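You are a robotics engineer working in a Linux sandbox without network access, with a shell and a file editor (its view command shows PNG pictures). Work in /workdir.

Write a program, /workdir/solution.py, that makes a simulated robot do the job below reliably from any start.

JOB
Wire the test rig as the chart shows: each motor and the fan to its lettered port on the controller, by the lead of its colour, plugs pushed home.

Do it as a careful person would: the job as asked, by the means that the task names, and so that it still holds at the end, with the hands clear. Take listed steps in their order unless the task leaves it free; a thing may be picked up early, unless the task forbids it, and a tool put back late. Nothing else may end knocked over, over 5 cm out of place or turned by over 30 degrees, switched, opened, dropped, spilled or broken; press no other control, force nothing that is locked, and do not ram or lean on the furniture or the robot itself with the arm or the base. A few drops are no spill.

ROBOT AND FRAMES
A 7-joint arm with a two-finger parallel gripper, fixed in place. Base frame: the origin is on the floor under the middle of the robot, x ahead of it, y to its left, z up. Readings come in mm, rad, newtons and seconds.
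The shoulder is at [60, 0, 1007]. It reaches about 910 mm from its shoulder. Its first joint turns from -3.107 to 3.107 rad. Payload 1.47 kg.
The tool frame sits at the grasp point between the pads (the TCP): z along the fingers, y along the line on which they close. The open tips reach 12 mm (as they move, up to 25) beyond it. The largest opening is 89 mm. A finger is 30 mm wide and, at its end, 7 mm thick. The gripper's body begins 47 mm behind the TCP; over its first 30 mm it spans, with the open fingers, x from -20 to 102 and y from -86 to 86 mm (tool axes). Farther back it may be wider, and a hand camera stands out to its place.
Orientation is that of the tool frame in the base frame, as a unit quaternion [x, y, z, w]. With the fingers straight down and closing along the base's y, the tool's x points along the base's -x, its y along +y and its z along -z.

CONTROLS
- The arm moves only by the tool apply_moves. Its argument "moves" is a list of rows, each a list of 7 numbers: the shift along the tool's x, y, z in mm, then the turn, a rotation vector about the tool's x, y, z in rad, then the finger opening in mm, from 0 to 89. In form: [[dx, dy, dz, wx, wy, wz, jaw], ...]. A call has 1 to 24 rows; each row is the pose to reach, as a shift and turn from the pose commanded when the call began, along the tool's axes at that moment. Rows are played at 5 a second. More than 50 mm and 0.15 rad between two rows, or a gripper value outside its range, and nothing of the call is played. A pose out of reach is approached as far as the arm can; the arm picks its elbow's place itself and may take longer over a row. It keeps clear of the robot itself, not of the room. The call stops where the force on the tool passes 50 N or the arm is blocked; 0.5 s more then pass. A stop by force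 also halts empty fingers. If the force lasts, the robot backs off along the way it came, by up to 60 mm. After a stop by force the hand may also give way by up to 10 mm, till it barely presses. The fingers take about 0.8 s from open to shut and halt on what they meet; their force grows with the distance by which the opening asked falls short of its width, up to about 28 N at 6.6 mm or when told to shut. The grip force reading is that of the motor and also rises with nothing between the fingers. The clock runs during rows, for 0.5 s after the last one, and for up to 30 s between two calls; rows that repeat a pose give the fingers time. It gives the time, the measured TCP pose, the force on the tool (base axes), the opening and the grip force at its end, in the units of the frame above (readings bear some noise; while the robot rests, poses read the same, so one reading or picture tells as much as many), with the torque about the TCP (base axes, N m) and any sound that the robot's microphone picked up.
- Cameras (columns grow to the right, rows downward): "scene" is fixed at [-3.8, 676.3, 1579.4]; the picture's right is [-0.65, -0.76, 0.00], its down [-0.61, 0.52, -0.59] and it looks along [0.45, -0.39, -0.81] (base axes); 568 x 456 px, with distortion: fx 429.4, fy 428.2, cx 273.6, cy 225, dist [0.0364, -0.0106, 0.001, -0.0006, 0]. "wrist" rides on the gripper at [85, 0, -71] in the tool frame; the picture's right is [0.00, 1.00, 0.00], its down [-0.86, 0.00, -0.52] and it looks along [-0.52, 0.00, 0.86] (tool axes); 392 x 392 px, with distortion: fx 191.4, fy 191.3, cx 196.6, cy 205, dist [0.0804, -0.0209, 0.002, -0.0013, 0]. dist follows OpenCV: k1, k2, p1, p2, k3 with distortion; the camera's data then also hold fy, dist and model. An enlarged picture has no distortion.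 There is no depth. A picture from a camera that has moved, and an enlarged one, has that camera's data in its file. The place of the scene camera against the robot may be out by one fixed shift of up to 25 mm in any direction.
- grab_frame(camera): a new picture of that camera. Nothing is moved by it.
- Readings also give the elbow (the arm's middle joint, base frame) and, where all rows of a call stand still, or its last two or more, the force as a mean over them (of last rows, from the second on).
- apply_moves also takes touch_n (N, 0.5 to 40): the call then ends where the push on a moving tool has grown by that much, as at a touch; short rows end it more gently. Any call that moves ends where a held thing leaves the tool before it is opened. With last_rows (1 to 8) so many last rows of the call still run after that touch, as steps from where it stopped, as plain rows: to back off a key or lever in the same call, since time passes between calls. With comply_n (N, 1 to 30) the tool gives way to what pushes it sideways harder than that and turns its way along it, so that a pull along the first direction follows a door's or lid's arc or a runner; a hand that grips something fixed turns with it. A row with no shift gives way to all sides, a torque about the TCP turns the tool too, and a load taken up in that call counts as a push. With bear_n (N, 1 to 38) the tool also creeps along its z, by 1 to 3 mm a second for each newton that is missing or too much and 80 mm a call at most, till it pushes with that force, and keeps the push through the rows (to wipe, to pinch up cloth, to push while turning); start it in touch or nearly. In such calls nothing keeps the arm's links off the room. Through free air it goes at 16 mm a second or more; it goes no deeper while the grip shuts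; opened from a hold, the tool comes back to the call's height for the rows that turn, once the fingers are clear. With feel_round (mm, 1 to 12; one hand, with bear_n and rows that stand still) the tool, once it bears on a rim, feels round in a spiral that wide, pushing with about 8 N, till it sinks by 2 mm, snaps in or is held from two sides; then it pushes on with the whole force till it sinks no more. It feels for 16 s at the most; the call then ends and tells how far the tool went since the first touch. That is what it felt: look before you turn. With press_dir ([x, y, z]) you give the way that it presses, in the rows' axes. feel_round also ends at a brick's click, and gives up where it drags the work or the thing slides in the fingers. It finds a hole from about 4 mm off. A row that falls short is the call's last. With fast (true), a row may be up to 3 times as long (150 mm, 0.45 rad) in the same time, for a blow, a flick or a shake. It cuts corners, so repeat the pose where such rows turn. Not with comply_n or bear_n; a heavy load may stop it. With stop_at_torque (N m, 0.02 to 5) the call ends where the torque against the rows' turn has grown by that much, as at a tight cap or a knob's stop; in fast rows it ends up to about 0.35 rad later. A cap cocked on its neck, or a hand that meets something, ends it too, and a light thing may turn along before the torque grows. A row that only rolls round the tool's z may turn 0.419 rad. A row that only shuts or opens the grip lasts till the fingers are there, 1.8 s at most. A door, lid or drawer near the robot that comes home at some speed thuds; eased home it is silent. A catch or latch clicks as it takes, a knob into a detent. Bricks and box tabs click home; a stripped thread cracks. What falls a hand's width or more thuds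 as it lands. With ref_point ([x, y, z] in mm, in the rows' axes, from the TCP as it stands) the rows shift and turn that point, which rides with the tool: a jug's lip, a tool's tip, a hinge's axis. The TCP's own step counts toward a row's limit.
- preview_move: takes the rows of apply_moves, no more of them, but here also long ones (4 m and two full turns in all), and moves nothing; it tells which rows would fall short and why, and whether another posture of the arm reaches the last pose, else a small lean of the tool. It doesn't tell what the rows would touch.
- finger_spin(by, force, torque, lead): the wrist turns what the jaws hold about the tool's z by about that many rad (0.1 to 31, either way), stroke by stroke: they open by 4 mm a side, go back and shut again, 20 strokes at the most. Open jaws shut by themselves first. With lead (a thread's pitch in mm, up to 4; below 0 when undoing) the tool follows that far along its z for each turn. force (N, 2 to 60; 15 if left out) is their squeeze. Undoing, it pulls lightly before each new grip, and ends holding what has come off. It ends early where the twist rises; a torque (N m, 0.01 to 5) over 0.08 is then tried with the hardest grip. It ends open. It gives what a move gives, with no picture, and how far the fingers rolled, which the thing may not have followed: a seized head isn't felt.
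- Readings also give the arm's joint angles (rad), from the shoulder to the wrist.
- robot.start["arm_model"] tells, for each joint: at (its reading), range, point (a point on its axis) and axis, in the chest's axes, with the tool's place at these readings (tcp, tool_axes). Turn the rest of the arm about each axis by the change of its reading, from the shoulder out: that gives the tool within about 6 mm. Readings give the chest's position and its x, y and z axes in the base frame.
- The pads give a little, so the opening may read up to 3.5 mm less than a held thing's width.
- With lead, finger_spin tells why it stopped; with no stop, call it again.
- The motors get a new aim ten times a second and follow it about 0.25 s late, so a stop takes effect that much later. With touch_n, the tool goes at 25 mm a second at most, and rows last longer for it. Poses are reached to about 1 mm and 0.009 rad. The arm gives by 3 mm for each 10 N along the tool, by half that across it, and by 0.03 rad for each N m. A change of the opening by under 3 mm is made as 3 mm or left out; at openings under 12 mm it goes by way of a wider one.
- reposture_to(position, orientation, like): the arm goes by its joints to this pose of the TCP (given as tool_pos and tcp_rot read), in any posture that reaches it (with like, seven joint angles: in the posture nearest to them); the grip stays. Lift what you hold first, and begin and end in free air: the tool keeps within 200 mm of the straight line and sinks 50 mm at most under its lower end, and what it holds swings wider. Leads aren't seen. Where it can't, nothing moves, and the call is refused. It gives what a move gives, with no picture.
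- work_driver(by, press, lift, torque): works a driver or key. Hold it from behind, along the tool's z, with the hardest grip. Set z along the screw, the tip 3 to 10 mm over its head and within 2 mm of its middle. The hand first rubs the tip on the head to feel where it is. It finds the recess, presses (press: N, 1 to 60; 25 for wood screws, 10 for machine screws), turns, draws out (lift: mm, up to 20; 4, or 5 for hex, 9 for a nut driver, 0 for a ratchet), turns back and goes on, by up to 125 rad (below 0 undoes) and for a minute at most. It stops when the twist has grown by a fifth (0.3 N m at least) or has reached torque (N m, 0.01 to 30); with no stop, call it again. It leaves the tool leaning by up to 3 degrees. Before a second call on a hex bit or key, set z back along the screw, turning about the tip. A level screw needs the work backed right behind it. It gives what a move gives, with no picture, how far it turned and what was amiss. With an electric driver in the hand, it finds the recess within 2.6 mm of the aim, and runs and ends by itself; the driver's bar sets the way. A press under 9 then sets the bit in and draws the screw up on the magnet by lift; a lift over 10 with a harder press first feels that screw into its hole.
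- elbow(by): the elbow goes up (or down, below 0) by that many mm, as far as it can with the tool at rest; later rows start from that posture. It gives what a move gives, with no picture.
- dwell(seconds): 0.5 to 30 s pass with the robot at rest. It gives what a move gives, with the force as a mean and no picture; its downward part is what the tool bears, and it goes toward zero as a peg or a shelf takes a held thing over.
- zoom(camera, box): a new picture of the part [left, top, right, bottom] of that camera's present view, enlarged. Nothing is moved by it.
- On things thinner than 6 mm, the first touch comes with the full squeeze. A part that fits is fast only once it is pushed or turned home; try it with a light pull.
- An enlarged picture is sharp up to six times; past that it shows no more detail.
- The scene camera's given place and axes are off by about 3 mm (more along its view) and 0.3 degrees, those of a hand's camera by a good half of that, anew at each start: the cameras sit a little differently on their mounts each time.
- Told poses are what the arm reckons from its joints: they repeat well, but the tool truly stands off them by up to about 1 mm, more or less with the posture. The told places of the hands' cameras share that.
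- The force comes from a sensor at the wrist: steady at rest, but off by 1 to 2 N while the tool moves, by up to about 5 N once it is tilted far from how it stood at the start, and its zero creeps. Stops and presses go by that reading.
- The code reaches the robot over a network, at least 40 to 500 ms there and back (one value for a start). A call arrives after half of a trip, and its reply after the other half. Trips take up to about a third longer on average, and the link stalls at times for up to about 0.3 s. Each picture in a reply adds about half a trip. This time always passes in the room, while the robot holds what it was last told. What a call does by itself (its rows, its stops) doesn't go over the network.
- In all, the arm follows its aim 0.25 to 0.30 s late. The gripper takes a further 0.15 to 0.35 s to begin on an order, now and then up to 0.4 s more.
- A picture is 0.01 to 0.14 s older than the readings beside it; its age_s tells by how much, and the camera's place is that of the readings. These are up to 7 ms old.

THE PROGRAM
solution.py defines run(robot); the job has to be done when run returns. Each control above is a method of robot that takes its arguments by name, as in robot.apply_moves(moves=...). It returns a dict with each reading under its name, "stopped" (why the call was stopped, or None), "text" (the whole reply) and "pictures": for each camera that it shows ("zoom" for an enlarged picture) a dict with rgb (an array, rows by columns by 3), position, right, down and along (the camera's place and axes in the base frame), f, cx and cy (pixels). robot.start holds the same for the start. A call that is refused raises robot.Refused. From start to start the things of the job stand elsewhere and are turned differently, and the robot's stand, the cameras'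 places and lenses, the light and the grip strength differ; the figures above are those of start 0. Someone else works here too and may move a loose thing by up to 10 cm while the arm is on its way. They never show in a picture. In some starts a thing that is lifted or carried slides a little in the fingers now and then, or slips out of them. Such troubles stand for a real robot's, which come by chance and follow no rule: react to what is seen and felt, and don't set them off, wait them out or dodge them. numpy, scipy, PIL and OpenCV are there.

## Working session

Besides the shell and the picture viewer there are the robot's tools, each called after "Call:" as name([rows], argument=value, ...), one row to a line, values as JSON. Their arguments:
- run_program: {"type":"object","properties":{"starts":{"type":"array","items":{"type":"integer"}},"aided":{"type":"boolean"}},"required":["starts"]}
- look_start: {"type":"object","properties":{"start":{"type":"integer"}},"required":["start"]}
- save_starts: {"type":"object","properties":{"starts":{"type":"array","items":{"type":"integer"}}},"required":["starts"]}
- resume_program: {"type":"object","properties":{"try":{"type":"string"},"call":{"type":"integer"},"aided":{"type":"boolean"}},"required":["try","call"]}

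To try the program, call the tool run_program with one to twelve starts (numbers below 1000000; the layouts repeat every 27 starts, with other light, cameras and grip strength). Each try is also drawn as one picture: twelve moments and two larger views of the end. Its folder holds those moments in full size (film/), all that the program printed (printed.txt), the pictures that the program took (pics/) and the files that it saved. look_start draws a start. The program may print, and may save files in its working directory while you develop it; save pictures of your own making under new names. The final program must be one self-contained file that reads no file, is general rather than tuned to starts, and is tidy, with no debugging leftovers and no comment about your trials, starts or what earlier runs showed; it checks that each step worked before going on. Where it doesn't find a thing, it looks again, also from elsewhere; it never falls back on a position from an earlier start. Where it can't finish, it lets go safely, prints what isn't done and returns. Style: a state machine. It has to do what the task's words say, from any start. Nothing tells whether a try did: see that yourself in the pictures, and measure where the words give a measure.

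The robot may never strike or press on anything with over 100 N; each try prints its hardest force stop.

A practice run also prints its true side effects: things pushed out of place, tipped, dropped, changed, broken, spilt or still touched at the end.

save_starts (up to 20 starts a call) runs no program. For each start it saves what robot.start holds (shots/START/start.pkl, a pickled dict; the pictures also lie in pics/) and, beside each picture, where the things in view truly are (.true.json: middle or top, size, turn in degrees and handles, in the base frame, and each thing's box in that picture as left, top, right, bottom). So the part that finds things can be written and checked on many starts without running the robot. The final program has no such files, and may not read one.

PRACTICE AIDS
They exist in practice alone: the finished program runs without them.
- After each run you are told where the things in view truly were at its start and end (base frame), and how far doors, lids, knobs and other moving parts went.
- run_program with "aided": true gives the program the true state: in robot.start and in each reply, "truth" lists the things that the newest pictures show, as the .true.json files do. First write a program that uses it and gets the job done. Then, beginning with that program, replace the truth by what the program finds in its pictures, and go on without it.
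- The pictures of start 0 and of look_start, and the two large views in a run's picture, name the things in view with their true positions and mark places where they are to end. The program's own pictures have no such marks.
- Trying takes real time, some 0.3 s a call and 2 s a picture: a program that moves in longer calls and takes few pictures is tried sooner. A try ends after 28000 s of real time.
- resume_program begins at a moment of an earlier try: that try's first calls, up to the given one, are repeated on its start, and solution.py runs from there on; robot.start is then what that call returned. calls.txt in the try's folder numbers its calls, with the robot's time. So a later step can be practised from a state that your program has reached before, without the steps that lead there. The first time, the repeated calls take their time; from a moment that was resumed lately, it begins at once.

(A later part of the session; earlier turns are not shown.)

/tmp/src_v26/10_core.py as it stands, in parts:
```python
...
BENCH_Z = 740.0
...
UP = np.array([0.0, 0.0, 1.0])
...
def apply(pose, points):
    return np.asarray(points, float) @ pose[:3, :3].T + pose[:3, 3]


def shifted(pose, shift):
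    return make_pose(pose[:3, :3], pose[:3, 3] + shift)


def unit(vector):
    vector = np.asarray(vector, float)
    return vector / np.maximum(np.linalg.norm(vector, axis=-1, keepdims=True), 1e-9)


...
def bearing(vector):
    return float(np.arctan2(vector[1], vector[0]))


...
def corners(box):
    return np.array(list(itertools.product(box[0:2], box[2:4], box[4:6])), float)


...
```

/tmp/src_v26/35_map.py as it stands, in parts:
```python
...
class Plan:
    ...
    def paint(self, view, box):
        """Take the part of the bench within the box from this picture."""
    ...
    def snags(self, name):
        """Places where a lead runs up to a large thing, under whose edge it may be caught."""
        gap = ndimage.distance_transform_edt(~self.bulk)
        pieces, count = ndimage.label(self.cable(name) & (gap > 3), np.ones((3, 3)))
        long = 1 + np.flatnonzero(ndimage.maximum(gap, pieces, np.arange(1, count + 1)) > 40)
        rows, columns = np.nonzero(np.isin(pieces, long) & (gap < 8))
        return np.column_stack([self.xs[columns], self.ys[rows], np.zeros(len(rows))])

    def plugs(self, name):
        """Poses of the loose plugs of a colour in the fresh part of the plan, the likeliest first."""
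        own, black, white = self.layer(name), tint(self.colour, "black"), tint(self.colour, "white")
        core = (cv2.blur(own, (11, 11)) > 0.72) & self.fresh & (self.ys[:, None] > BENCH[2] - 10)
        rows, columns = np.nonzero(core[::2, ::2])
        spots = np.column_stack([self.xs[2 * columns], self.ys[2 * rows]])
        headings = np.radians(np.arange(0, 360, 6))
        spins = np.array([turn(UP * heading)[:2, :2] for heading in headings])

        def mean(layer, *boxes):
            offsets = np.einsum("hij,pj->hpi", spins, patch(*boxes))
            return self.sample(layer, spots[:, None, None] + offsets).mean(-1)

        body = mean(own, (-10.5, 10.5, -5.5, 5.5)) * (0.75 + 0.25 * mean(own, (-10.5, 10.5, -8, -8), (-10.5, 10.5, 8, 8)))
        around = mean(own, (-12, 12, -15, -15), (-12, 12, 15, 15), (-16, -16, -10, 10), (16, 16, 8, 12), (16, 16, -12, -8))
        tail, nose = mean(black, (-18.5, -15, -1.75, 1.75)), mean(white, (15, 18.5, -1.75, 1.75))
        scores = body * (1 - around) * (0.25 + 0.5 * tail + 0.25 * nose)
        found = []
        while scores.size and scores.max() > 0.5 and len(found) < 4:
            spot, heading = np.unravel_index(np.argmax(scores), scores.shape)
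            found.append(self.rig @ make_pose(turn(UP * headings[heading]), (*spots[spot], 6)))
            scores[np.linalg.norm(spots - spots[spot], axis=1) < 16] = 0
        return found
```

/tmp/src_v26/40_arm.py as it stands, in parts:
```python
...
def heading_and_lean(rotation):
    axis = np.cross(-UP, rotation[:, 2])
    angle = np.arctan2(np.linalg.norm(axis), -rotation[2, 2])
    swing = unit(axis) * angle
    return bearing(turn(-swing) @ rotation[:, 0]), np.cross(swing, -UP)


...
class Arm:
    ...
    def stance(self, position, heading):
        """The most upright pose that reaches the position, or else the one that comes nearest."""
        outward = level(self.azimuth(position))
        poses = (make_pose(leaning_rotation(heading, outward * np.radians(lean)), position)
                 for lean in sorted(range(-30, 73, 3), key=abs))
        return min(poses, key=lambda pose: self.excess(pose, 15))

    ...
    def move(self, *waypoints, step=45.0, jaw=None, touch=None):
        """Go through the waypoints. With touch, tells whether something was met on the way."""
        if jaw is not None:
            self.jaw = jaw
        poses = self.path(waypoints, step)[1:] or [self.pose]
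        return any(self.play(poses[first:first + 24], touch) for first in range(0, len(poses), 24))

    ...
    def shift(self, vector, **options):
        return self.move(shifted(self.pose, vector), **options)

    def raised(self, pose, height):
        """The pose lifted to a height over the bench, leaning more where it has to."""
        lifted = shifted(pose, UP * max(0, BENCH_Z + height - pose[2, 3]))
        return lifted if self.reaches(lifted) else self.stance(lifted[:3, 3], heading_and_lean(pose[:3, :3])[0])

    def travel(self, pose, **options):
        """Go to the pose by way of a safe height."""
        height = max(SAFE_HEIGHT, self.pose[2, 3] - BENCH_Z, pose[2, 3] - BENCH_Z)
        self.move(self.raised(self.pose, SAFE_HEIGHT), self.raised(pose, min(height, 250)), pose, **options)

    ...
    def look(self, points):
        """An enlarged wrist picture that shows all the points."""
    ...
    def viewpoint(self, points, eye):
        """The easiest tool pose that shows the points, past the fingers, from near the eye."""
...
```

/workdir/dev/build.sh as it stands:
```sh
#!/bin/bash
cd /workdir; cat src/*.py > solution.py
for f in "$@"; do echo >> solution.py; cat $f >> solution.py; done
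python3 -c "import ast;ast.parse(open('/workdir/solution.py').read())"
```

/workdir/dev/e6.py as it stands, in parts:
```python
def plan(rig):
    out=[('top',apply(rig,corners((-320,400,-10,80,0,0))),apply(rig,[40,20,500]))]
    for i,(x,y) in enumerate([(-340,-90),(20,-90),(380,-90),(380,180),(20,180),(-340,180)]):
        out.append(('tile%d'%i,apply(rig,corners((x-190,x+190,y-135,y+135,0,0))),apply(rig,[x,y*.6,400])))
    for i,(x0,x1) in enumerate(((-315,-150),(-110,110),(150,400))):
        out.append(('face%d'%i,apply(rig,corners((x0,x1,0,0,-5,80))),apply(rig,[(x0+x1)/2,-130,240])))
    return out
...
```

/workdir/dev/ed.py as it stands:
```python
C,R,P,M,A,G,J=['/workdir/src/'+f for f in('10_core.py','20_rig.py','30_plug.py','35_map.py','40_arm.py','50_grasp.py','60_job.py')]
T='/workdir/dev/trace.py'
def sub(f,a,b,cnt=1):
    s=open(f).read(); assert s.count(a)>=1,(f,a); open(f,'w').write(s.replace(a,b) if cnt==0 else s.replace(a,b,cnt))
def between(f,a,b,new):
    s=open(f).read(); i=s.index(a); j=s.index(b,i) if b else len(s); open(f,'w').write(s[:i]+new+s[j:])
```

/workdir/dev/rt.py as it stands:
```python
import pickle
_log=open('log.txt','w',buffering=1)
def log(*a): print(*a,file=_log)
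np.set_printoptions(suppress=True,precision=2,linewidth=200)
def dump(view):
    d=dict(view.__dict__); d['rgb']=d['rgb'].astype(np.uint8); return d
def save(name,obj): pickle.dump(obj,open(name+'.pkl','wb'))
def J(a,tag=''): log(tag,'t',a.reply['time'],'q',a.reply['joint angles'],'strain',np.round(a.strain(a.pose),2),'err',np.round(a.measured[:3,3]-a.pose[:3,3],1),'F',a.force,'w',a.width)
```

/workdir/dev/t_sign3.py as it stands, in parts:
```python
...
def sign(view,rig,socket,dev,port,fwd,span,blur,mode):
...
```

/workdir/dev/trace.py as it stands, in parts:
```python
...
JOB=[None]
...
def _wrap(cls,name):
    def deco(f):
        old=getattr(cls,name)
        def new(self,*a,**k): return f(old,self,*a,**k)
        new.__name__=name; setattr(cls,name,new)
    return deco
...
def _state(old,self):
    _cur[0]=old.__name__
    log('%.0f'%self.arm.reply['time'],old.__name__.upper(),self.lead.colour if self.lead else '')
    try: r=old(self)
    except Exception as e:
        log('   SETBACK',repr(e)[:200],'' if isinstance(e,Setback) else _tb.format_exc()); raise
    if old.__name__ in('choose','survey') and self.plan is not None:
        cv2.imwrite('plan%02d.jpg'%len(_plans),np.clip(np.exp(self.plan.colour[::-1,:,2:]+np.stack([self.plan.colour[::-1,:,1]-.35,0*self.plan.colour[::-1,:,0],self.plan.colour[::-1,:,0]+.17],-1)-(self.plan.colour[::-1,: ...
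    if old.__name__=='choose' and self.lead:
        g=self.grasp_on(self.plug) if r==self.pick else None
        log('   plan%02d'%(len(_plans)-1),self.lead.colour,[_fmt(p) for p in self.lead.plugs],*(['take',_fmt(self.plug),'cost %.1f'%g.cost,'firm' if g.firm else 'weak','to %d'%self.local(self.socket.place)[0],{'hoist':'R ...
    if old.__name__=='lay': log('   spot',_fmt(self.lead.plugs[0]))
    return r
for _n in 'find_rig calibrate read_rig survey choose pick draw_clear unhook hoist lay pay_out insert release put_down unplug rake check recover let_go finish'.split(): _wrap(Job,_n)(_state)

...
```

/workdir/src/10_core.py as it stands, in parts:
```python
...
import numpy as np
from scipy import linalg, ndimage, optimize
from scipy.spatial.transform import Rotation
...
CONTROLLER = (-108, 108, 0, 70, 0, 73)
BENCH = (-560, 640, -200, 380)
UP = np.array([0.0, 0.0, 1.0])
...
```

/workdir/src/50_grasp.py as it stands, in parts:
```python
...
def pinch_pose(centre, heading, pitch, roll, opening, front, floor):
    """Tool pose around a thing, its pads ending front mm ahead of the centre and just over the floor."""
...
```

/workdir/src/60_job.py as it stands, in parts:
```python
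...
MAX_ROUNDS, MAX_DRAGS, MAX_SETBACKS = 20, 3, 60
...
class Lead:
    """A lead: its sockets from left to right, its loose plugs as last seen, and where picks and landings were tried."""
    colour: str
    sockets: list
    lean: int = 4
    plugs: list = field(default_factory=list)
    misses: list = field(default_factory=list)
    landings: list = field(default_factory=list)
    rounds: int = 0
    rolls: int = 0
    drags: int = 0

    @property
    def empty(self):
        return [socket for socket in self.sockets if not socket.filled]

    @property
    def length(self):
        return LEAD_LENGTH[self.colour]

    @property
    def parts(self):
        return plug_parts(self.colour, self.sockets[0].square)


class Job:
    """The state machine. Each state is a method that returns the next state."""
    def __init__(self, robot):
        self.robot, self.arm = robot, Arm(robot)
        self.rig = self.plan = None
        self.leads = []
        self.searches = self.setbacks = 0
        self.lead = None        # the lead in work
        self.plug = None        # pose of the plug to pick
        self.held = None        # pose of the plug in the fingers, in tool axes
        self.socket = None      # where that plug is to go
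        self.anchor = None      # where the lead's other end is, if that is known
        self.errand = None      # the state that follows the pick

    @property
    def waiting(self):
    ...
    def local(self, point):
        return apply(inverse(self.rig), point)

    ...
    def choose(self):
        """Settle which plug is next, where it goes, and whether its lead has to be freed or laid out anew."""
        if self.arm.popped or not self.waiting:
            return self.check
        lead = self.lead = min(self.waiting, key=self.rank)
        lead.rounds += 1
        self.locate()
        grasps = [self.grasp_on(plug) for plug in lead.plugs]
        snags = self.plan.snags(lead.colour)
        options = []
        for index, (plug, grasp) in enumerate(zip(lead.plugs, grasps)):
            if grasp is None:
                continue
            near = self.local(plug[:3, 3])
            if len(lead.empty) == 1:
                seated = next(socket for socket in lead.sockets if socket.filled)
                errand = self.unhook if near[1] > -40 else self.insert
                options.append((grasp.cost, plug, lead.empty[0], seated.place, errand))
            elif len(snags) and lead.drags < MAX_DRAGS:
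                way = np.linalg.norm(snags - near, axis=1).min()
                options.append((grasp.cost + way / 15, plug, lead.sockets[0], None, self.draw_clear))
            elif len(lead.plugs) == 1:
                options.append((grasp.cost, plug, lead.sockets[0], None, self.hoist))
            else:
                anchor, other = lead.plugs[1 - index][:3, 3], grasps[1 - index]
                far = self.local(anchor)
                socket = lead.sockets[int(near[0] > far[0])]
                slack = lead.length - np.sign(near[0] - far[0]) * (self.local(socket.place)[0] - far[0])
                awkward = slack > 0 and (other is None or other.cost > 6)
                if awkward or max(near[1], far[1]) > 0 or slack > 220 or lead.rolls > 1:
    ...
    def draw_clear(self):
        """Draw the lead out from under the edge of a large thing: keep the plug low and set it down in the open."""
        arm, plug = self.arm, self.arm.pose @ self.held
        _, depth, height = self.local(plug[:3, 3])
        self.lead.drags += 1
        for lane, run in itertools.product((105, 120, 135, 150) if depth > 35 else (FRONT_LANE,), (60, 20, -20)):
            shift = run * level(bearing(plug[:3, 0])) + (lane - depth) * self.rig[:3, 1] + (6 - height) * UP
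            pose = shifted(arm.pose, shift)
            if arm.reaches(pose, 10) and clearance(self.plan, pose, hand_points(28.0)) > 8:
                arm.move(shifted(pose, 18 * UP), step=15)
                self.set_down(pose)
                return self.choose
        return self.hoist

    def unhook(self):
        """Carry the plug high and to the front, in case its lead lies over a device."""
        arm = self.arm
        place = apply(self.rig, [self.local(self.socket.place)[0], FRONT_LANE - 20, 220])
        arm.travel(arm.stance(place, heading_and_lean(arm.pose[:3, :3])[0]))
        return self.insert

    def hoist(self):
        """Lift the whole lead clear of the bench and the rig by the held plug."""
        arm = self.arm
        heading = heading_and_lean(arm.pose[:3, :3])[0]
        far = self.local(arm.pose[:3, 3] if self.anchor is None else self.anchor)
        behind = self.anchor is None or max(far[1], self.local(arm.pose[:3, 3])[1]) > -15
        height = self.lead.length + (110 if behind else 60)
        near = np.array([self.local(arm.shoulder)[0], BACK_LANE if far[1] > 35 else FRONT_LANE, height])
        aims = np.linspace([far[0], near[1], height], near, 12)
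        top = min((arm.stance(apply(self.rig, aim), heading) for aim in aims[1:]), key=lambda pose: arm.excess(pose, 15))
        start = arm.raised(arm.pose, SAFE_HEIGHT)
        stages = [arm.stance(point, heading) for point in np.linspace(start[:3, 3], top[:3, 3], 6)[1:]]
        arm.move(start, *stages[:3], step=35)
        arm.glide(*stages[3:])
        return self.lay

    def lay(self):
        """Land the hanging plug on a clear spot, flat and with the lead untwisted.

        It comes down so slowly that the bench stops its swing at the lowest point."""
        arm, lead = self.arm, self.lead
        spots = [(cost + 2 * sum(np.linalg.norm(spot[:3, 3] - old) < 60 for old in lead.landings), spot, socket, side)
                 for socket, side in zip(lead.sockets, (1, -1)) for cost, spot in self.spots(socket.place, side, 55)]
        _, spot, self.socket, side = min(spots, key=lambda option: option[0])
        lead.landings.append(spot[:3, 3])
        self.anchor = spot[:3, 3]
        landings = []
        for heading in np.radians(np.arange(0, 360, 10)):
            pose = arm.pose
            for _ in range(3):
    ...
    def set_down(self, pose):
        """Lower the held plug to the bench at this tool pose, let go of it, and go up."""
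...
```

View /workdir/v/a.png

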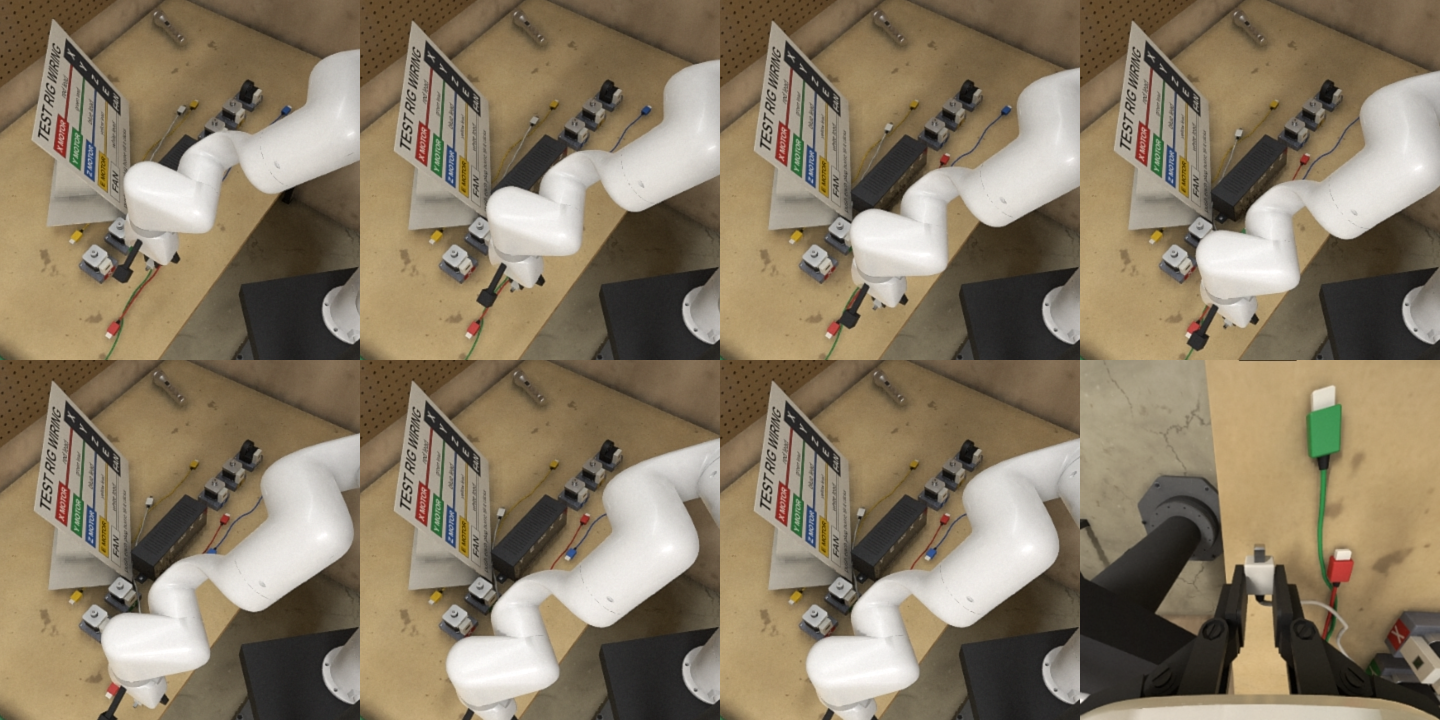

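```bash
cd /workdir; cat dev/t_snag.py; dev/brief.sh 024_start71 | cut -c1-200; grep -l SNAG runs/*/log.txt; sed -n 110,206p src/10_core.py; python3 -c "import cv2;print(cv2.__version__, hasattr(cv2,'SIFT_create'))"
```

```text
exec(open('/workdir/dev/lib.py').read())
TR=L('dev/rigs_true.pkl')
def survey(run):
    s=int(run.split('start')[1]); rig=TR[s%27]; plan=Plan(rig,[])
    t=[float(l.split()[0]) for l in open(run+'/log.txt') if ' SURVEY' in l or ' CHOOSE' in l][:2]
    calls=[l.split() for l in open(run+'/calls.txt')]; zs=[c for c in calls if c[3]=='zoom']
    idx=[i for i,c in enumerate(zs) if float(c[1])>t[0]+1][:6]
    z=sorted(glob.glob(run+'/pics/*zoom*.png'))
    for i,tile in zip(idx,TILES): plan.paint(LV(z[i]),tile)
    return plan
if __name__=='__main__':
  for run in sorted(glob.glob('runs/02[023]_*')+glob.glob('runs/01[67]_*')):
    plan=survey(run); t=time.time()
    print(run,int(run.split('start')[1])%27,[(c,len(p),p.min(0),p.max(0)) for c in CHROMA for p in [plan.snags(c)] if len(p)],[len(plan.plugs(c)) for c in CHROMA])
== 024_start71
FIND_RIG CALIBRATE READ_RIG SURVEY
71 01 green n2 (-108 -158 h-12) 0.0 firm to -79 HIT
103 02 green n1 (-356 -120 h168) 0.0 firm to -189 HIT
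139 03 blue n2 (338 -62 h0) 0.6 firm to 189 RELAY HOIST spot(300 -100) PUT_DOWN
228 04 blue n2 (22 -102 h180) 0.2 firm to 79 HIT
270 05 blue n1 (354 -108 h18) 0.1 firm to 189 HIT
308 06 red n2 (-342 -28 h174) 0.0 firm to -274 HITf
349 07 red n1 (144 -82 h-6) 0.0 firm to 40 HITf
393 08 yellow n2 (360 136 h0) 0.8 firm to 274 RELAY HOIST spot(360 -100) HITf
500 09 yellow n1 (380 -88 h18) 0.0 firm to 274 HITf
536 10 white n2 (292 210 h6) 2.3 firm to 0 SNAG DRAW_CLEAR
577 11 white n2 (-210 144 h180) 0.0 firm to 0 RELAY HOIST spot(430 -100) HIT
675 12 white n1 (424 -104 h18) 0.0 firm to 364 HITf
720 13 white n1  CHECK FINISH
runs/024_start50/log.txt
runs/024_start71/log.txt
runs/024_start77/log.txt
    return boxes + [(x - 21, x + 21, 12, 54, 20, 62), (x - 8, x + 8, 25, 41, 62, 86)]


def rig_boxes():
    boxes = [CONTROLLER, (-130, 130, 24, 46, 0, 5)]
    for x in DEVICE_XS:
        boxes += device_boxes(x, fan=x == DEVICE_XS[-1])
    return boxes


# ---------------------------------------------------------------- pictures

class View:
    """A picture with the camera that took it."""

    def __init__(self, picture):
        self.rgb = np.asarray(picture["rgb"], np.float32)
        axes = np.column_stack([picture[key] for key in ("right", "down", "along")])
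        self.pose = make_pose(Rotation.from_matrix(axes).as_matrix(), picture["position"])
        self.focal = np.array([picture["f"], picture.get("fy", picture["f"])], float)
        self.centre = np.array([picture["cx"], picture["cy"]], float)
        dist = picture.get("dist")
        self.dist = np.zeros(5) if dist is None else np.asarray(dist, float)
        self.shape = self.rgb.shape[:2]
        self.hidden = np.zeros(self.shape, bool)

    @property
    def origin(self):
        return self.pose[:3, 3]

    def project(self, points):
        local = (np.asarray(points, float) - self.origin) @ self.pose[:3, :3]
        flat = local[..., :2] / np.maximum(local[..., 2:], 1.0)
        if self.dist.any():
            k1, k2, p1, p2, k3 = self.dist
            x, y = flat[..., 0], flat[..., 1]
            r2 = np.minimum(x * x + y * y, 2.5)
            gain = 1 + r2 * (k1 + r2 * (k2 + r2 * k3))
            flat = np.stack([x * gain + 2 * p1 * x * y + p2 * (r2 + 2 * x * x),
                             y * gain + p1 * (r2 + 2 * y * y) + 2 * p2 * x * y], -1)
        return flat * self.focal + self.centre

    def inside(self, pixels, margin=0):
        limit = np.array(self.shape[::-1]) - 1 - margin
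        return np.all((pixels >= margin) & (pixels <= limit), -1)

    def outline(self, points):
        """Mask of the convex hull of the points."""
        mask = np.zeros(self.shape, np.uint8)
        pixels = np.clip(self.project(points), -4000, 4000)
        cv2.fillConvexPoly(mask, cv2.convexHull(np.round(pixels * 16).astype(np.int32)), 1, shift=4)
        return mask.astype(bool)

    def outline_boxes(self, pose, boxes):
        return np.any([self.outline(apply(pose, corners(box))) for box in boxes], 0)

    def rectify(self, frame, xs, ys, shadow=False):
        """Colours on the xy plane of a frame (rows follow ys), and where they were in sight."""
        grid = np.stack([*np.meshgrid(xs, ys), np.zeros((len(ys), len(xs)))], -1)
        pixels = self.project(apply(frame, grid)).astype(np.float32)
        colours = cv2.remap(self.rgb, pixels, None, cv2.INTER_LINEAR, borderMode=cv2.BORDER_REPLICATE)
        hidden = cv2.remap((self.hidden | shadow).astype(np.uint8), pixels, None, cv2.INTER_NEAREST)
        return colours, self.inside(pixels) & (hidden == 0)


def log_colour(rgb):
    """Log chroma (red/green, blue/green) and log brightness."""
    logs = np.log(np.asarray(rgb, np.float32) + 8)
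    red, green, blue = logs[..., 0], logs[..., 1], logs[..., 2]
    return np.stack([red - green, blue - green, (red + green + blue) / 3], -1)


def bench_colour(rgb):
    """Log colour of the wooden bench: the middle of the brighter tan pixels."""
    logs = log_colour(rgb).reshape(-1, 3)
    tan = logs[(abs(logs[:, 0] - 0.17) < 0.15) & (abs(logs[:, 1] + 0.38) < 0.18)]
    if len(tan) < 50:
        return np.median(logs, 0)
    return np.median(tan[tan[:, 2] >= np.percentile(tan[:, 2], 40)], 0)


def ramp(value, low, high):
    return np.clip((value - low) / (high - low), 0, 1)


def tint(colour, name):
    """How far log colours, taken against the bench, look like the named one (0 to 1)."""
    if name == "black":
        return ramp(colour[..., 2], -0.55, -0.9) * ramp(np.linalg.norm(colour[..., :2], axis=-1), 0.6, 0.45)
    hue = np.array(CHROMA[name])
    share = colour[..., :2] @ hue / (hue @ hue)
    stray = abs(colour[..., :2] @ [hue[1], -hue[0]]) / (hue @ hue)
    if name == "white":
        return (ramp(share, 0.3, 0.6) * ramp(share, 2.0, 1.6) * ramp(stray, 0.75, 0.5)
                * ramp(colour[..., 2], -0.45, -0.2))
    lowest = 0.55 if name == "blue" else 0.3
    return ramp(share, lowest, lowest + 0.2) * ramp(stray / np.maximum(share, 0.3), 0.55, 0.35)
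4.12.0 True
```

```bash
cd /workdir; python3 - <<'E'
import cv2,numpy as np
a=cv2.imread('runs/024_start71/plan00.jpg')[40:400]; b=cv2.imread('runs/024_start71/plan11.jpg')[40:400]
c=cv2.imread('runs/024_start77/plan16.jpg')[40:400]
cv2.imwrite('v/a.png',np.vstack([a,b,c]))
E
sed -n '/15 WHITE\|743 CHOOSE/,/850 CHOOSE/p' runs/024_start77/log.txt | cut -c1-170 | head -30; grep -n "chart" -A0 runs/024_start71/printed.txt | head -3
```

```text
743 CHOOSE yellow
   plan15 white ['(334.0 174.0 6.0 h-6 u0 r0)', '(-224.0 222.0 6.0 h180 u0 r0)'] take (-224.0 222.0 6.0 h180 u0 r0) cost 0.8 firm to 0 SNAG
761 PICK white
   fit057 look 0.94 (-226.4 220.3 8.6 h-177 u-6 r-1) moved [2.4 1.7 2.6] intool [ -4.4  -2.6 110.7] pitch 18.1 roll 0.2
   fit058 look 0.98 (-225.5 220.0 6.7 h-178 u-6 r-0) moved [-0.7  0.4 -2. ] intool [ 8.  -1.1 55.2] pitch 3.4 roll -4.7
   fit059 look 0.95 (-225.6 220.2 6.3 h-178 u-6 r1) moved [ 0.2 -0.1 -0.4] intool [ 8.8  0.3 20.6] pitch 4.4 roll -5.7
   width 18.0 tool (-217.3 218.4 27.0 h-178 u-1 r175)
   fit060 held 0.94 (-226.6 217.5 66.8 h-179 u-4 r-6) moved [-0.1  0.8  0. ] intool [ 8.7 -0.8 20.4] pitch 3.1 roll 1.0
785 DRAW_CLEAR white
796 CHOOSE white
   plan16 white ['(-250.0 122.0 6.0 h-162 u0 r0)', '(296.0 178.0 6.0 h-0 u0 r0)'] take (-250.0 122.0 6.0 h-162 u0 r0) cost 0.0 firm to 0 SNAG
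816 PICK white
   fit061 look 0.99 (-251.6 120.8 7.7 h-161 u-15 r4) moved [1.9 0.7 1.7] intool [  4.5   0.1 108.6] pitch 18.9 roll -3.4
   fit062 look 0.97 (-251.2 121.2 8.0 h-161 u-15 r2) moved [-0.6 -0.2  0.1] intool [ 9.  -0.5 54.1] pitch 4.1 roll -2.2
   fit063 look 0.99 (-251.2 120.9 8.2 h-161 u-15 r-0) moved [0.  0.2 0.3] intool [ 7.2 -0.6 18.5] pitch 3.9 roll 0.4
   width 18.0 tool (-248.1 122.8 27.7 h-161 u-11 r-180)
   fit064 held 0.89 (-254.2 118.6 67.9 h-161 u-14 r-0) moved [-0.5  0.8  0.3] intool [ 6.7 -0.8 18.2] pitch 2.6 roll 0.2
841 DRAW_CLEAR white
850 CHOOSE white
```

View /workdir/v/a.png

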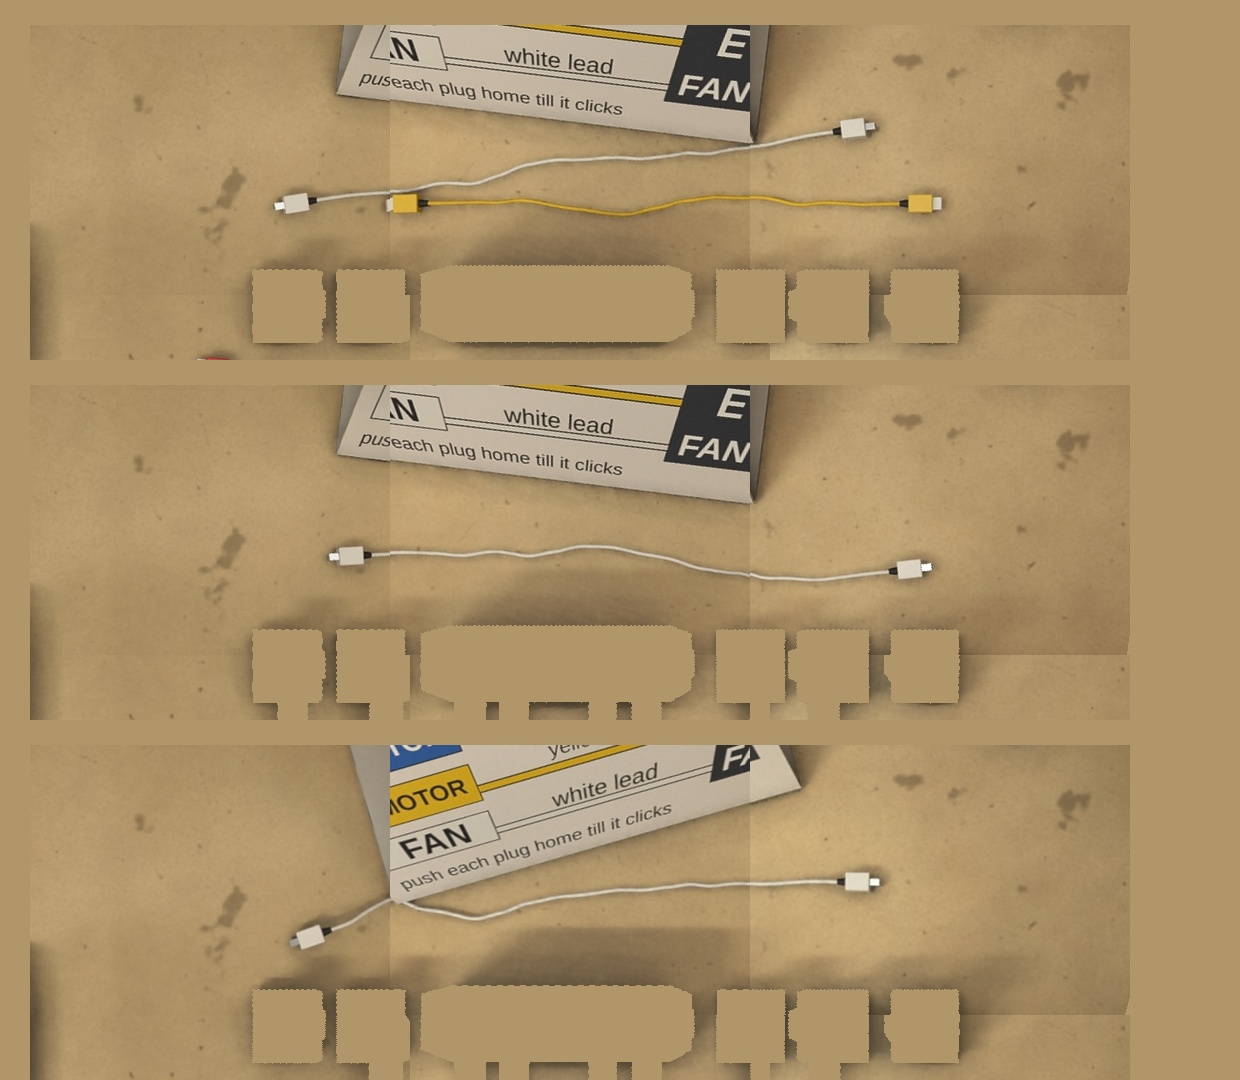

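```bash
cd /workdir; python3 - <<'E'
exec(open('dev/ed.py').read())
sub(C,'from scipy import linalg, ndimage, optimize','from scipy import linalg, ndimage, optimize, stats')
sub(C,'''BENCH = (-560''','''GAP_X = 134.0
BENCH = (-560''')
sub(M,'''    def plugs(self, name):''','''    def chart_foot(self, place):
        """The chart's front corner near a place and the way along its foot from there, or None."""
        inward = -np.sign(place[0])
        mask = self.bulk & self.fresh & (self.ys[:, None] > 0) & (abs(self.xs - place[0]) < 200)
        front = np.column_stack([self.xs, self.ys[mask.argmax(0)], 0 * self.xs])[mask.any(0)]
        inner = front[inward * (front[:, 0] - place[0]) > 50]
        if len(inner) < 100:
            return None
        slope, offset = stats.siegelslopes(inner[:, 1], inner[:, 0])
        foot = front[abs(front[:, :2] @ (-slope, 1) - offset) < 4]
        return (foot[np.argmin(inward * foot[:, 0])], inward * unit([1, slope, 0])) if len(foot) > 100 else None

    def plugs(self, name):''')
sub(J,'''    drags: int = 0
''','''    drags: int = 0
    caught: bool = False
''')
sub(J,'''        self.errand = None      # the state that follows the pick
''','''        self.errand = None      # the state that follows the pick
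        self.chart = None       # the chart's foot as it stood, if a lead runs up to it
''')
sub(J,'''        snags = self.plan.snags(lead.colour)
        options = []
''','''        snags = self.plan.snags(lead.colour)
        if len(snags) and lead.caught and lead.drags >= MAX_DRAGS:
            lead.rounds = MAX_ROUNDS
            return self.choose
        if len(snags) and not lead.drags:
            self.chart = self.plan.chart_foot(snags.mean(0))
        options = []
''')
sub(J,'''                options.append((grasp.cost + way / 15, plug, lead.sockets[0], None, self.draw_clear))
''','''                errand = self.tug if lead.caught else self.draw_clear
                options.append((grasp.cost + way / 15, plug, lead.sockets[0], None, errand))
''')
sub(J,'''                self.set_down(pose)
                return self.choose
        return self.hoist
''','''                self.set_down(pose)
                self.astray = self.chart is not None
                return self.choose
        return self.hoist

    def tug(self):
        """Free a lead that is caught in the chart's corner: draw it through the gap beside the controller,
        where the rig holds the chart back."""
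        arm, corner = self.arm, self.chart[0]
        side, heading = np.sign(corner[0]), heading_and_lean(arm.pose[:3, :3])[0]
        free = np.linalg.norm(self.local(arm.pose[:3, 3]) - corner)
        way = [(GAP_X, 100, 108), (GAP_X, -45, 108), (GAP_X + 25, -90, 88), (GAP_X + 40 + free, -130, 88)]
        poses = [arm.stance(apply(self.rig, (side * x, y, z)), heading) for x, y, z in way]
        self.lead.drags += 1
        self.astray = True
        if arm.move(arm.raised(arm.pose, 108), *poses, touch=35):
            arm.shift(30 * unit(poses[0][:3, 3] - arm.pose[:3, 3]))
        return self.put_down

    def push_back(self):
        """Return the chart to its place if a lead has dragged it along: push on its face, then on its side."""
        arm, (home, line) = self.arm, self.chart
        self.astray = False
        tile = (home[0] - 210, home[0] + 210, 10, 315)
        points = apply(self.rig, corners((*tile, 0, 0)))
        for _ in range(4):
            arm.travel(arm.viewpoint(points, apply(self.rig, [home[0], -30, 450])), jaw=0.0)
            self.plan.fresh[:] = False
            self.plan.paint(arm.look(points), tile)
            corner, along = self.plan.chart_foot(home) or self.chart
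            back, behind = (np.cross(UP, way) * np.sign(way[0]) for way in (along, line))
            short = (home - corner - 45 * along) @ behind
            if short > 20:
                start, stroke = corner + 45 * along + 10 * back, back * (35 + short / (back @ behind))
            elif (home - corner) @ line > 25:
                start, stroke = corner - 35 * along + 55 * back, line * (25 + (home - corner) @ line)
            else:
                break
            self.lead.caught = True
            stroke = self.rig[:3, :3] @ stroke
            pose = pinch_pose(apply(self.rig, start), self.heading(bearing(back)), 0.55, 0, 0, 0, BENCH_Z + 90)
            arm.travel(shifted(pose, -50 * pose[:3, 2]))
            if not arm.move(pose, touch=4):
                arm.shift(stroke, touch=12)
            arm.shift(-15 * unit(stroke) - 80 * pose[:3, 2])
        self.plan.fresh[:] = False
        return self.choose
''')
sub(J,'''        if self.arm.popped or not self.waiting:
            return self.check
''','''        if self.astray:
            return self.push_back
        if self.arm.popped or not self.waiting:
            return self.check
''')
sub(J,'''runs up to it
''','''runs up to it
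        self.astray = False     # whether the chart may have been dragged from there
''')
sub(T,"pick draw_clear unhook","pick draw_clear tug push_back unhook")
sub(T,"'draw_clear':'SNAG'}","'draw_clear':'SNAG','tug':'TUG'}")
sub(T,"old.__name__ in('choose','survey')","old.__name__ in('choose','survey','push_back')")
open(T,'a').write('''
@_wrap(Plan,'chart_foot')
def _(old,self,p):
    r=old(self,p); a=JOB[0].arm
    log('   foot',r and (r[0],round(np.degrees(bearing(r[1])))),[(np.round(JOB[0].local(t['centre'])),t.get('yaw'),t.get('tilt')) for t in a.robot.dwell(seconds=.5).get('truth',[]) if 'chart' in t['name']] if 'truth' in a.reply else '')
    cv2.imwrite('foot%d.png'%a.reply['time'],self.bulk[::-1].astype(np.uint8)*255)
    return r
''')
E
cat > dev/x_white.py <<'E'
_rank=Job.rank
Job.waiting=property(lambda self:[l for l in self.leads if l.empty and l.rounds<MAX_ROUNDS and l.colour in('white','yellow')])
E
dev/build.sh dev/rt.py dev/trace.py dev/x_white.py
```

```text
(no output)
```

Call:
run_program(starts=[77], aided=true)

```text
start 77: the program ran to its end; ended at 1089 s after 559 calls; force stops 0; side effects: none; picture: runs/029_start77/film.png
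truly, at the start (base frame, mm): red lead middle [307.0, 341.0, 743.0]; red plug middle [108.0, 503.0, 746.0], turned 50.0 degrees; red plug middle [508.0, 182.0, 746.0], turned -128.0 degrees; green lead middle [158.0, 459.0, 743.0]; green plug middle [4.0, 550.0, 746.0], turned 59.0 degrees; green plug middle [312.0, 367.0, 746.0], turned -121.0 degrees; blue lead middle [533.0, 109.0, 743.0]; blue plug middle [408.0, 237.0, 746.0], turned 46.0 degrees; blue plug middle [652.0, -25.0, 746.0], turned -141.0 degrees; yellow lead middle [539.0, 398.0, 743.0]; yellow plug middle [346.0, 567.0, 746.0], turned 49.0 degrees; yellow plug middle [732.0, 229.0, 746.0], turned -131.0 degrees; white lead middle [603.0, 407.0, 744.0]; white plug middle [424.0, 623.0, 747.0], turned 47.0 degrees; white plug middle [786.0, 194.0, 746.0], turned -139.0 degrees
truly, at the end (base frame, mm): red lead middle [307.0, 341.0, 743.0]; red plug middle [109.0, 504.0, 746.0], turned 49.0 degrees; red plug middle [508.0, 182.0, 746.0], turned -128.0 degrees; green lead middle [158.0, 459.0, 743.0]; green plug middle [4.0, 550.0, 746.0], turned 59.0 degrees; green plug middle [312.0, 367.0, 746.0], turned -121.0 degrees; blue lead middle [533.0, 109.0, 743.0]; blue plug middle [408.0, 237.0, 746.0], turned 46.0 degrees; blue plug middle [652.0, -24.0, 746.0], turned -143.0 degrees; yellow lead middle [423.0, 143.0, 754.0]; yellow plug middle [614.0, 104.0, 780.0], turned -45.0 degrees; yellow plug middle [391.0, 327.0, 780.0], turned -45.0 degrees; white lead middle [469.0, 94.0, 752.0]; white plug middle [420.0, 299.0, 780.0], turned -45.0 degrees; white plug middle [678.0, 41.0, 780.0], turned -45.0 degrees
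Not done: the red lead, the green lead, the blue lead
```

```bash
cd /workdir; sed -n '/SNAG/,$p' runs/029_start77/log.txt | grep -v 'fit0\|width' | cut -c1-230; ls runs/029_start77
```

```text
   plan03 white ['(334.0 174.0 6.0 h-6 u0 r0)', '(-224.0 222.0 6.0 h-174 u0 r0)'] take (-224.0 222.0 6.0 h-174 u0 r0) cost 1.5 firm to 0 SNAG
255 PICK white
279 DRAW_CLEAR white
290 CHOOSE white
   plan04 white ['(334.0 174.0 6.0 h-6 u0 r0)', '(-224.0 222.0 6.0 h-174 u0 r0)', '(-245.1 119.9 6.0 h-180 u-6 r-2)']
290 PUSH_BACK white
   foot (array([-165.,  160.,   -0.]), 16) []
   foot (array([-175.,  182.,   -0.]), 13) []
   foot (array([-175.,  182.,   -0.]), 13) []
   foot (array([-175.,  183.,   -0.]), 13) []
354 CHOOSE white
   plan06 white ['(-258.0 192.0 6.0 h174 u0 r0)', '(280.0 178.0 6.0 h6 u0 r0)'] take (-258.0 192.0 6.0 h174 u0 r0) cost 0.0 firm to 0 TUG
373 PICK white
395 TUG white
418 PUT_DOWN white
429 CHOOSE white
   plan07 white ['(-258.0 192.0 6.0 h174 u0 r0)', '(280.0 178.0 6.0 h6 u0 r0)', '(-410.0 -80.0 13.1 h-180 u0 r0)']
429 PUSH_BACK white
   foot (array([-164.,  137.,   -0.]), 19) []
   foot (array([-187.,  179.,   -0.]), 13) []
   foot (array([-183.,  180.,   -0.]), 13) []
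   foot (array([-183.,  180.,   -0.]), 13) []
495 CHOOSE white
   plan09 white ['(42.0 150.0 6.0 h18 u0 r0)', '(-422.0 -80.0 6.0 h162 u0 r0)'] take (42.0 150.0 6.0 h18 u0 r0) cost 0.0 firm to 365 RELAY
515 PICK white
536 HOIST white
547 LAY white
   spot (-90.0 -110.0 6.0 h180 u0 r0)
578 PAY_OUT white
583 INSERT white
   PUSH HIT True white socket [365.1   0.2  39.4] aim 0.5  err [-0.1  0.4  0.9] F [ -1. -13.   1.] [(6, 6.9), (8, 5.5), (10, 4.8), (14, 4.1), (15, 3.7), (13, -0.4), 't10']
595 RELEASE white
601 CHOOSE white
   plan10 white ['(-86.0 -138.0 6.0 h126 u0 r0)'] take (-86.0 -138.0 6.0 h126 u0 r0) cost 0.0 firm to 0 
606 PICK white
628 INSERT white
628 PUT_DOWN white
643 CHOOSE white
   plan11 white ['(-108.0 -94.0 6.0 h156 u0 r0)'] take (-108.0 -94.0 6.0 h156 u0 r0) cost 0.0 firm to 0 
646 PICK white
666 INSERT white
666 PUT_DOWN white
   !! 670.5 None ['heard: pop']
678 CHOOSE white
   plan12 white ['(-108.0 -94.0 6.0 h156 u0 r0)', '(-360.0 -130.0 24.3 h180 u-0 r144)']
678 CHECK white
700 CHOOSE white
   plan13 yellow ['(258.0 -12.0 6.0 h60 u0 r0)']
718 UNPLUG yellow
   !! 734.1 None ['heard: pop']
735 HOIST yellow
   !! 745.6 None ['heard: pop']
746 LAY yellow
   spot (350.0 -130.0 6.0 h-0 u0 r0)
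782 PAY_OUT yellow
786 INSERT yellow
   PUSH HIT True yellow socket [-39.9  -0.1  40.1] aim 0.5  err [-0.   1.1  0.4] F [ -1. -10.   1.] [(8, 6.7), (9, 5.0), (12, 4.0), (15, 3.0), (10, -1.1), 't8']
797 RELEASE yellow
804 CHOOSE yellow
   plan14 yellow ['(350.0 -130.0 6.0 h-0 u0 r0)']
804 CHECK yellow
812 CHOOSE white
   plan15 yellow ['(372.0 -140.0 6.0 h36 u0 r0)'] take (372.0 -140.0 6.0 h36 u0 r0) cost 0.0 firm to 275 
817 PICK yellow
838 INSERT yellow
   PUSH HIT True yellow socket [275.   -0.2  40.2] aim 0.5  err [0.1 1.  0.1] F [ -3. -14.   4.] [(8, 7.0), (10, 6.7), (10, 4.2), (13, 3.5), (11, 2.0), (14, -1.0), 't10']
851 RELEASE yellow
857 CHOOSE yellow
   plan16 white ['(-366.0 -126.0 6.0 h180 u0 r0)', '(164.0 -132.0 6.0 h36 u0 r0)'] take (-366.0 -126.0 6.0 h180 u0 r0) cost 1.5 firm to 0 RELAY
868 PICK white
890 HOIST white
901 LAY white
   spot (430.0 -130.0 6.0 h-0 u0 r0)
931 PAY_OUT white
938 INSERT white
   PUSH MISS False white socket [ 0.1 -0.4 40.8] aim 0.5  err [  0.3 -15.2  -0.1] F [-1.  0.  0.] [(5, 6.2), (8, 4.3), (11, 3.4), (14, 3.0), (19, 2.5), (23, 2.3), (0, 15.2), 't13']
   PUSH MISS False white socket [ 0.1 -0.4 40.8] aim 2.5 felt err [ -1.  -14.8   1.1] F [-0.  0.  0.] [(10, 8.7), (2, 1.8), (7, 1.7), (12, 1.6), (16, 1.4), (20, 1.2), (23, 0.9), (0, 14.8), 't17']
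   PUSH HIT True white socket [ 0.1 -0.4 40.8] aim -1.5  err [ 0.2  0.4 -0.6] F [ 0. -9.  2.] [(6, 6.1), (7, 4.8), (11, 3.9), (14, 3.1), (9, -0.4), 't9']
980 RELEASE white
987 CHOOSE white
   plan17 white ['(460.0 -150.0 6.0 h-18 u0 r0)'] take (460.0 -150.0 6.0 h-18 u0 r0) cost 0.0 firm to 365 
992 PICK white
1016 INSERT white
1016 PUT_DOWN white
1027 CHOOSE white
   plan18 white ['(430.0 -102.0 6.0 h48 u0 r0)'] take (430.0 -102.0 6.0 h48 u0 r0) cost 0.0 firm to 365 
1030 PICK white
1052 INSERT white
   PUSH HIT True white socket [365.1   0.2  39.4] aim 0.5  err [-0.1  0.5  1. ] F [ -1. -11.   2.] [(6, 6.9), (8, 5.5), (10, 4.8), (13, 4.1), (15, 3.3), (11, -0.5), 't10']
1065 RELEASE white
1072 CHOOSE white
   plan19 white ['(430.0 -102.0 6.0 h48 u0 r0)']
1072 CHECK white
1087 FINISH white
calls.txt
film
film.png
fit000.pkl
fit001.pkl
fit002.pkl
fit003.pkl
fit004.pkl
fit005.pkl
fit006.pkl
fit007.pkl
fit008.pkl
fit009.pkl
fit010.pkl
fit011.pkl
fit012.pkl
fit013.pkl
fit014.pkl
fit015.pkl
fit016.pkl
fit017.pkl
fit018.pkl
fit019.pkl
fit020.pkl
fit021.pkl
fit022.pkl
fit023.pkl
fit024.pkl
fit025.pkl
fit026.pkl
fit027.pkl
fit028.pkl
fit029.pkl
fit030.pkl
fit031.pkl
fit032.pkl
fit033.pkl
fit034.pkl
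fit035.pkl
fit036.pkl
fit037.pkl
fit038.pkl
fit039.pkl
fit040.pkl
fit041.pkl
fit042.pkl
fit043.pkl
fit044.pkl
fit045.pkl
fit046.pkl
fit047.pkl
fit048.pkl
fit049.pkl
fit050.pkl
fit051.pkl
fit052.pkl
fit053.pkl
fit054.pkl
fit055.pkl
fit056.pkl
fit057.pkl
fit058.pkl
fit059.pkl
fit060.pkl
fit061.pkl
fit062.pkl
fit063.pkl
fit064.pkl
fit065.pkl
fit066.pkl
fit067.pkl
fit068.pkl
fit069.pkl
fit070.pkl
fit071.pkl
fit072.pkl
fit073.pkl
foot254.png
foot294.png
foot309.png
foot324.png
foot340.png
foot433.png
foot449.png
foot465.png
foot481.png
joints.txt
log.txt
pics
plan00.jpg
plan01.jpg
plan02.jpg
plan03.jpg
plan04.jpg
plan05.jpg
plan06.jpg
plan07.jpg
plan08.jpg
plan09.jpg
plan10.jpg
plan11.jpg
plan12.jpg
plan13.jpg
plan14.jpg
plan15.jpg
plan16.jpg
plan17.jpg
plan18.jpg
plan19.jpg
printed.txt
solution.py
```

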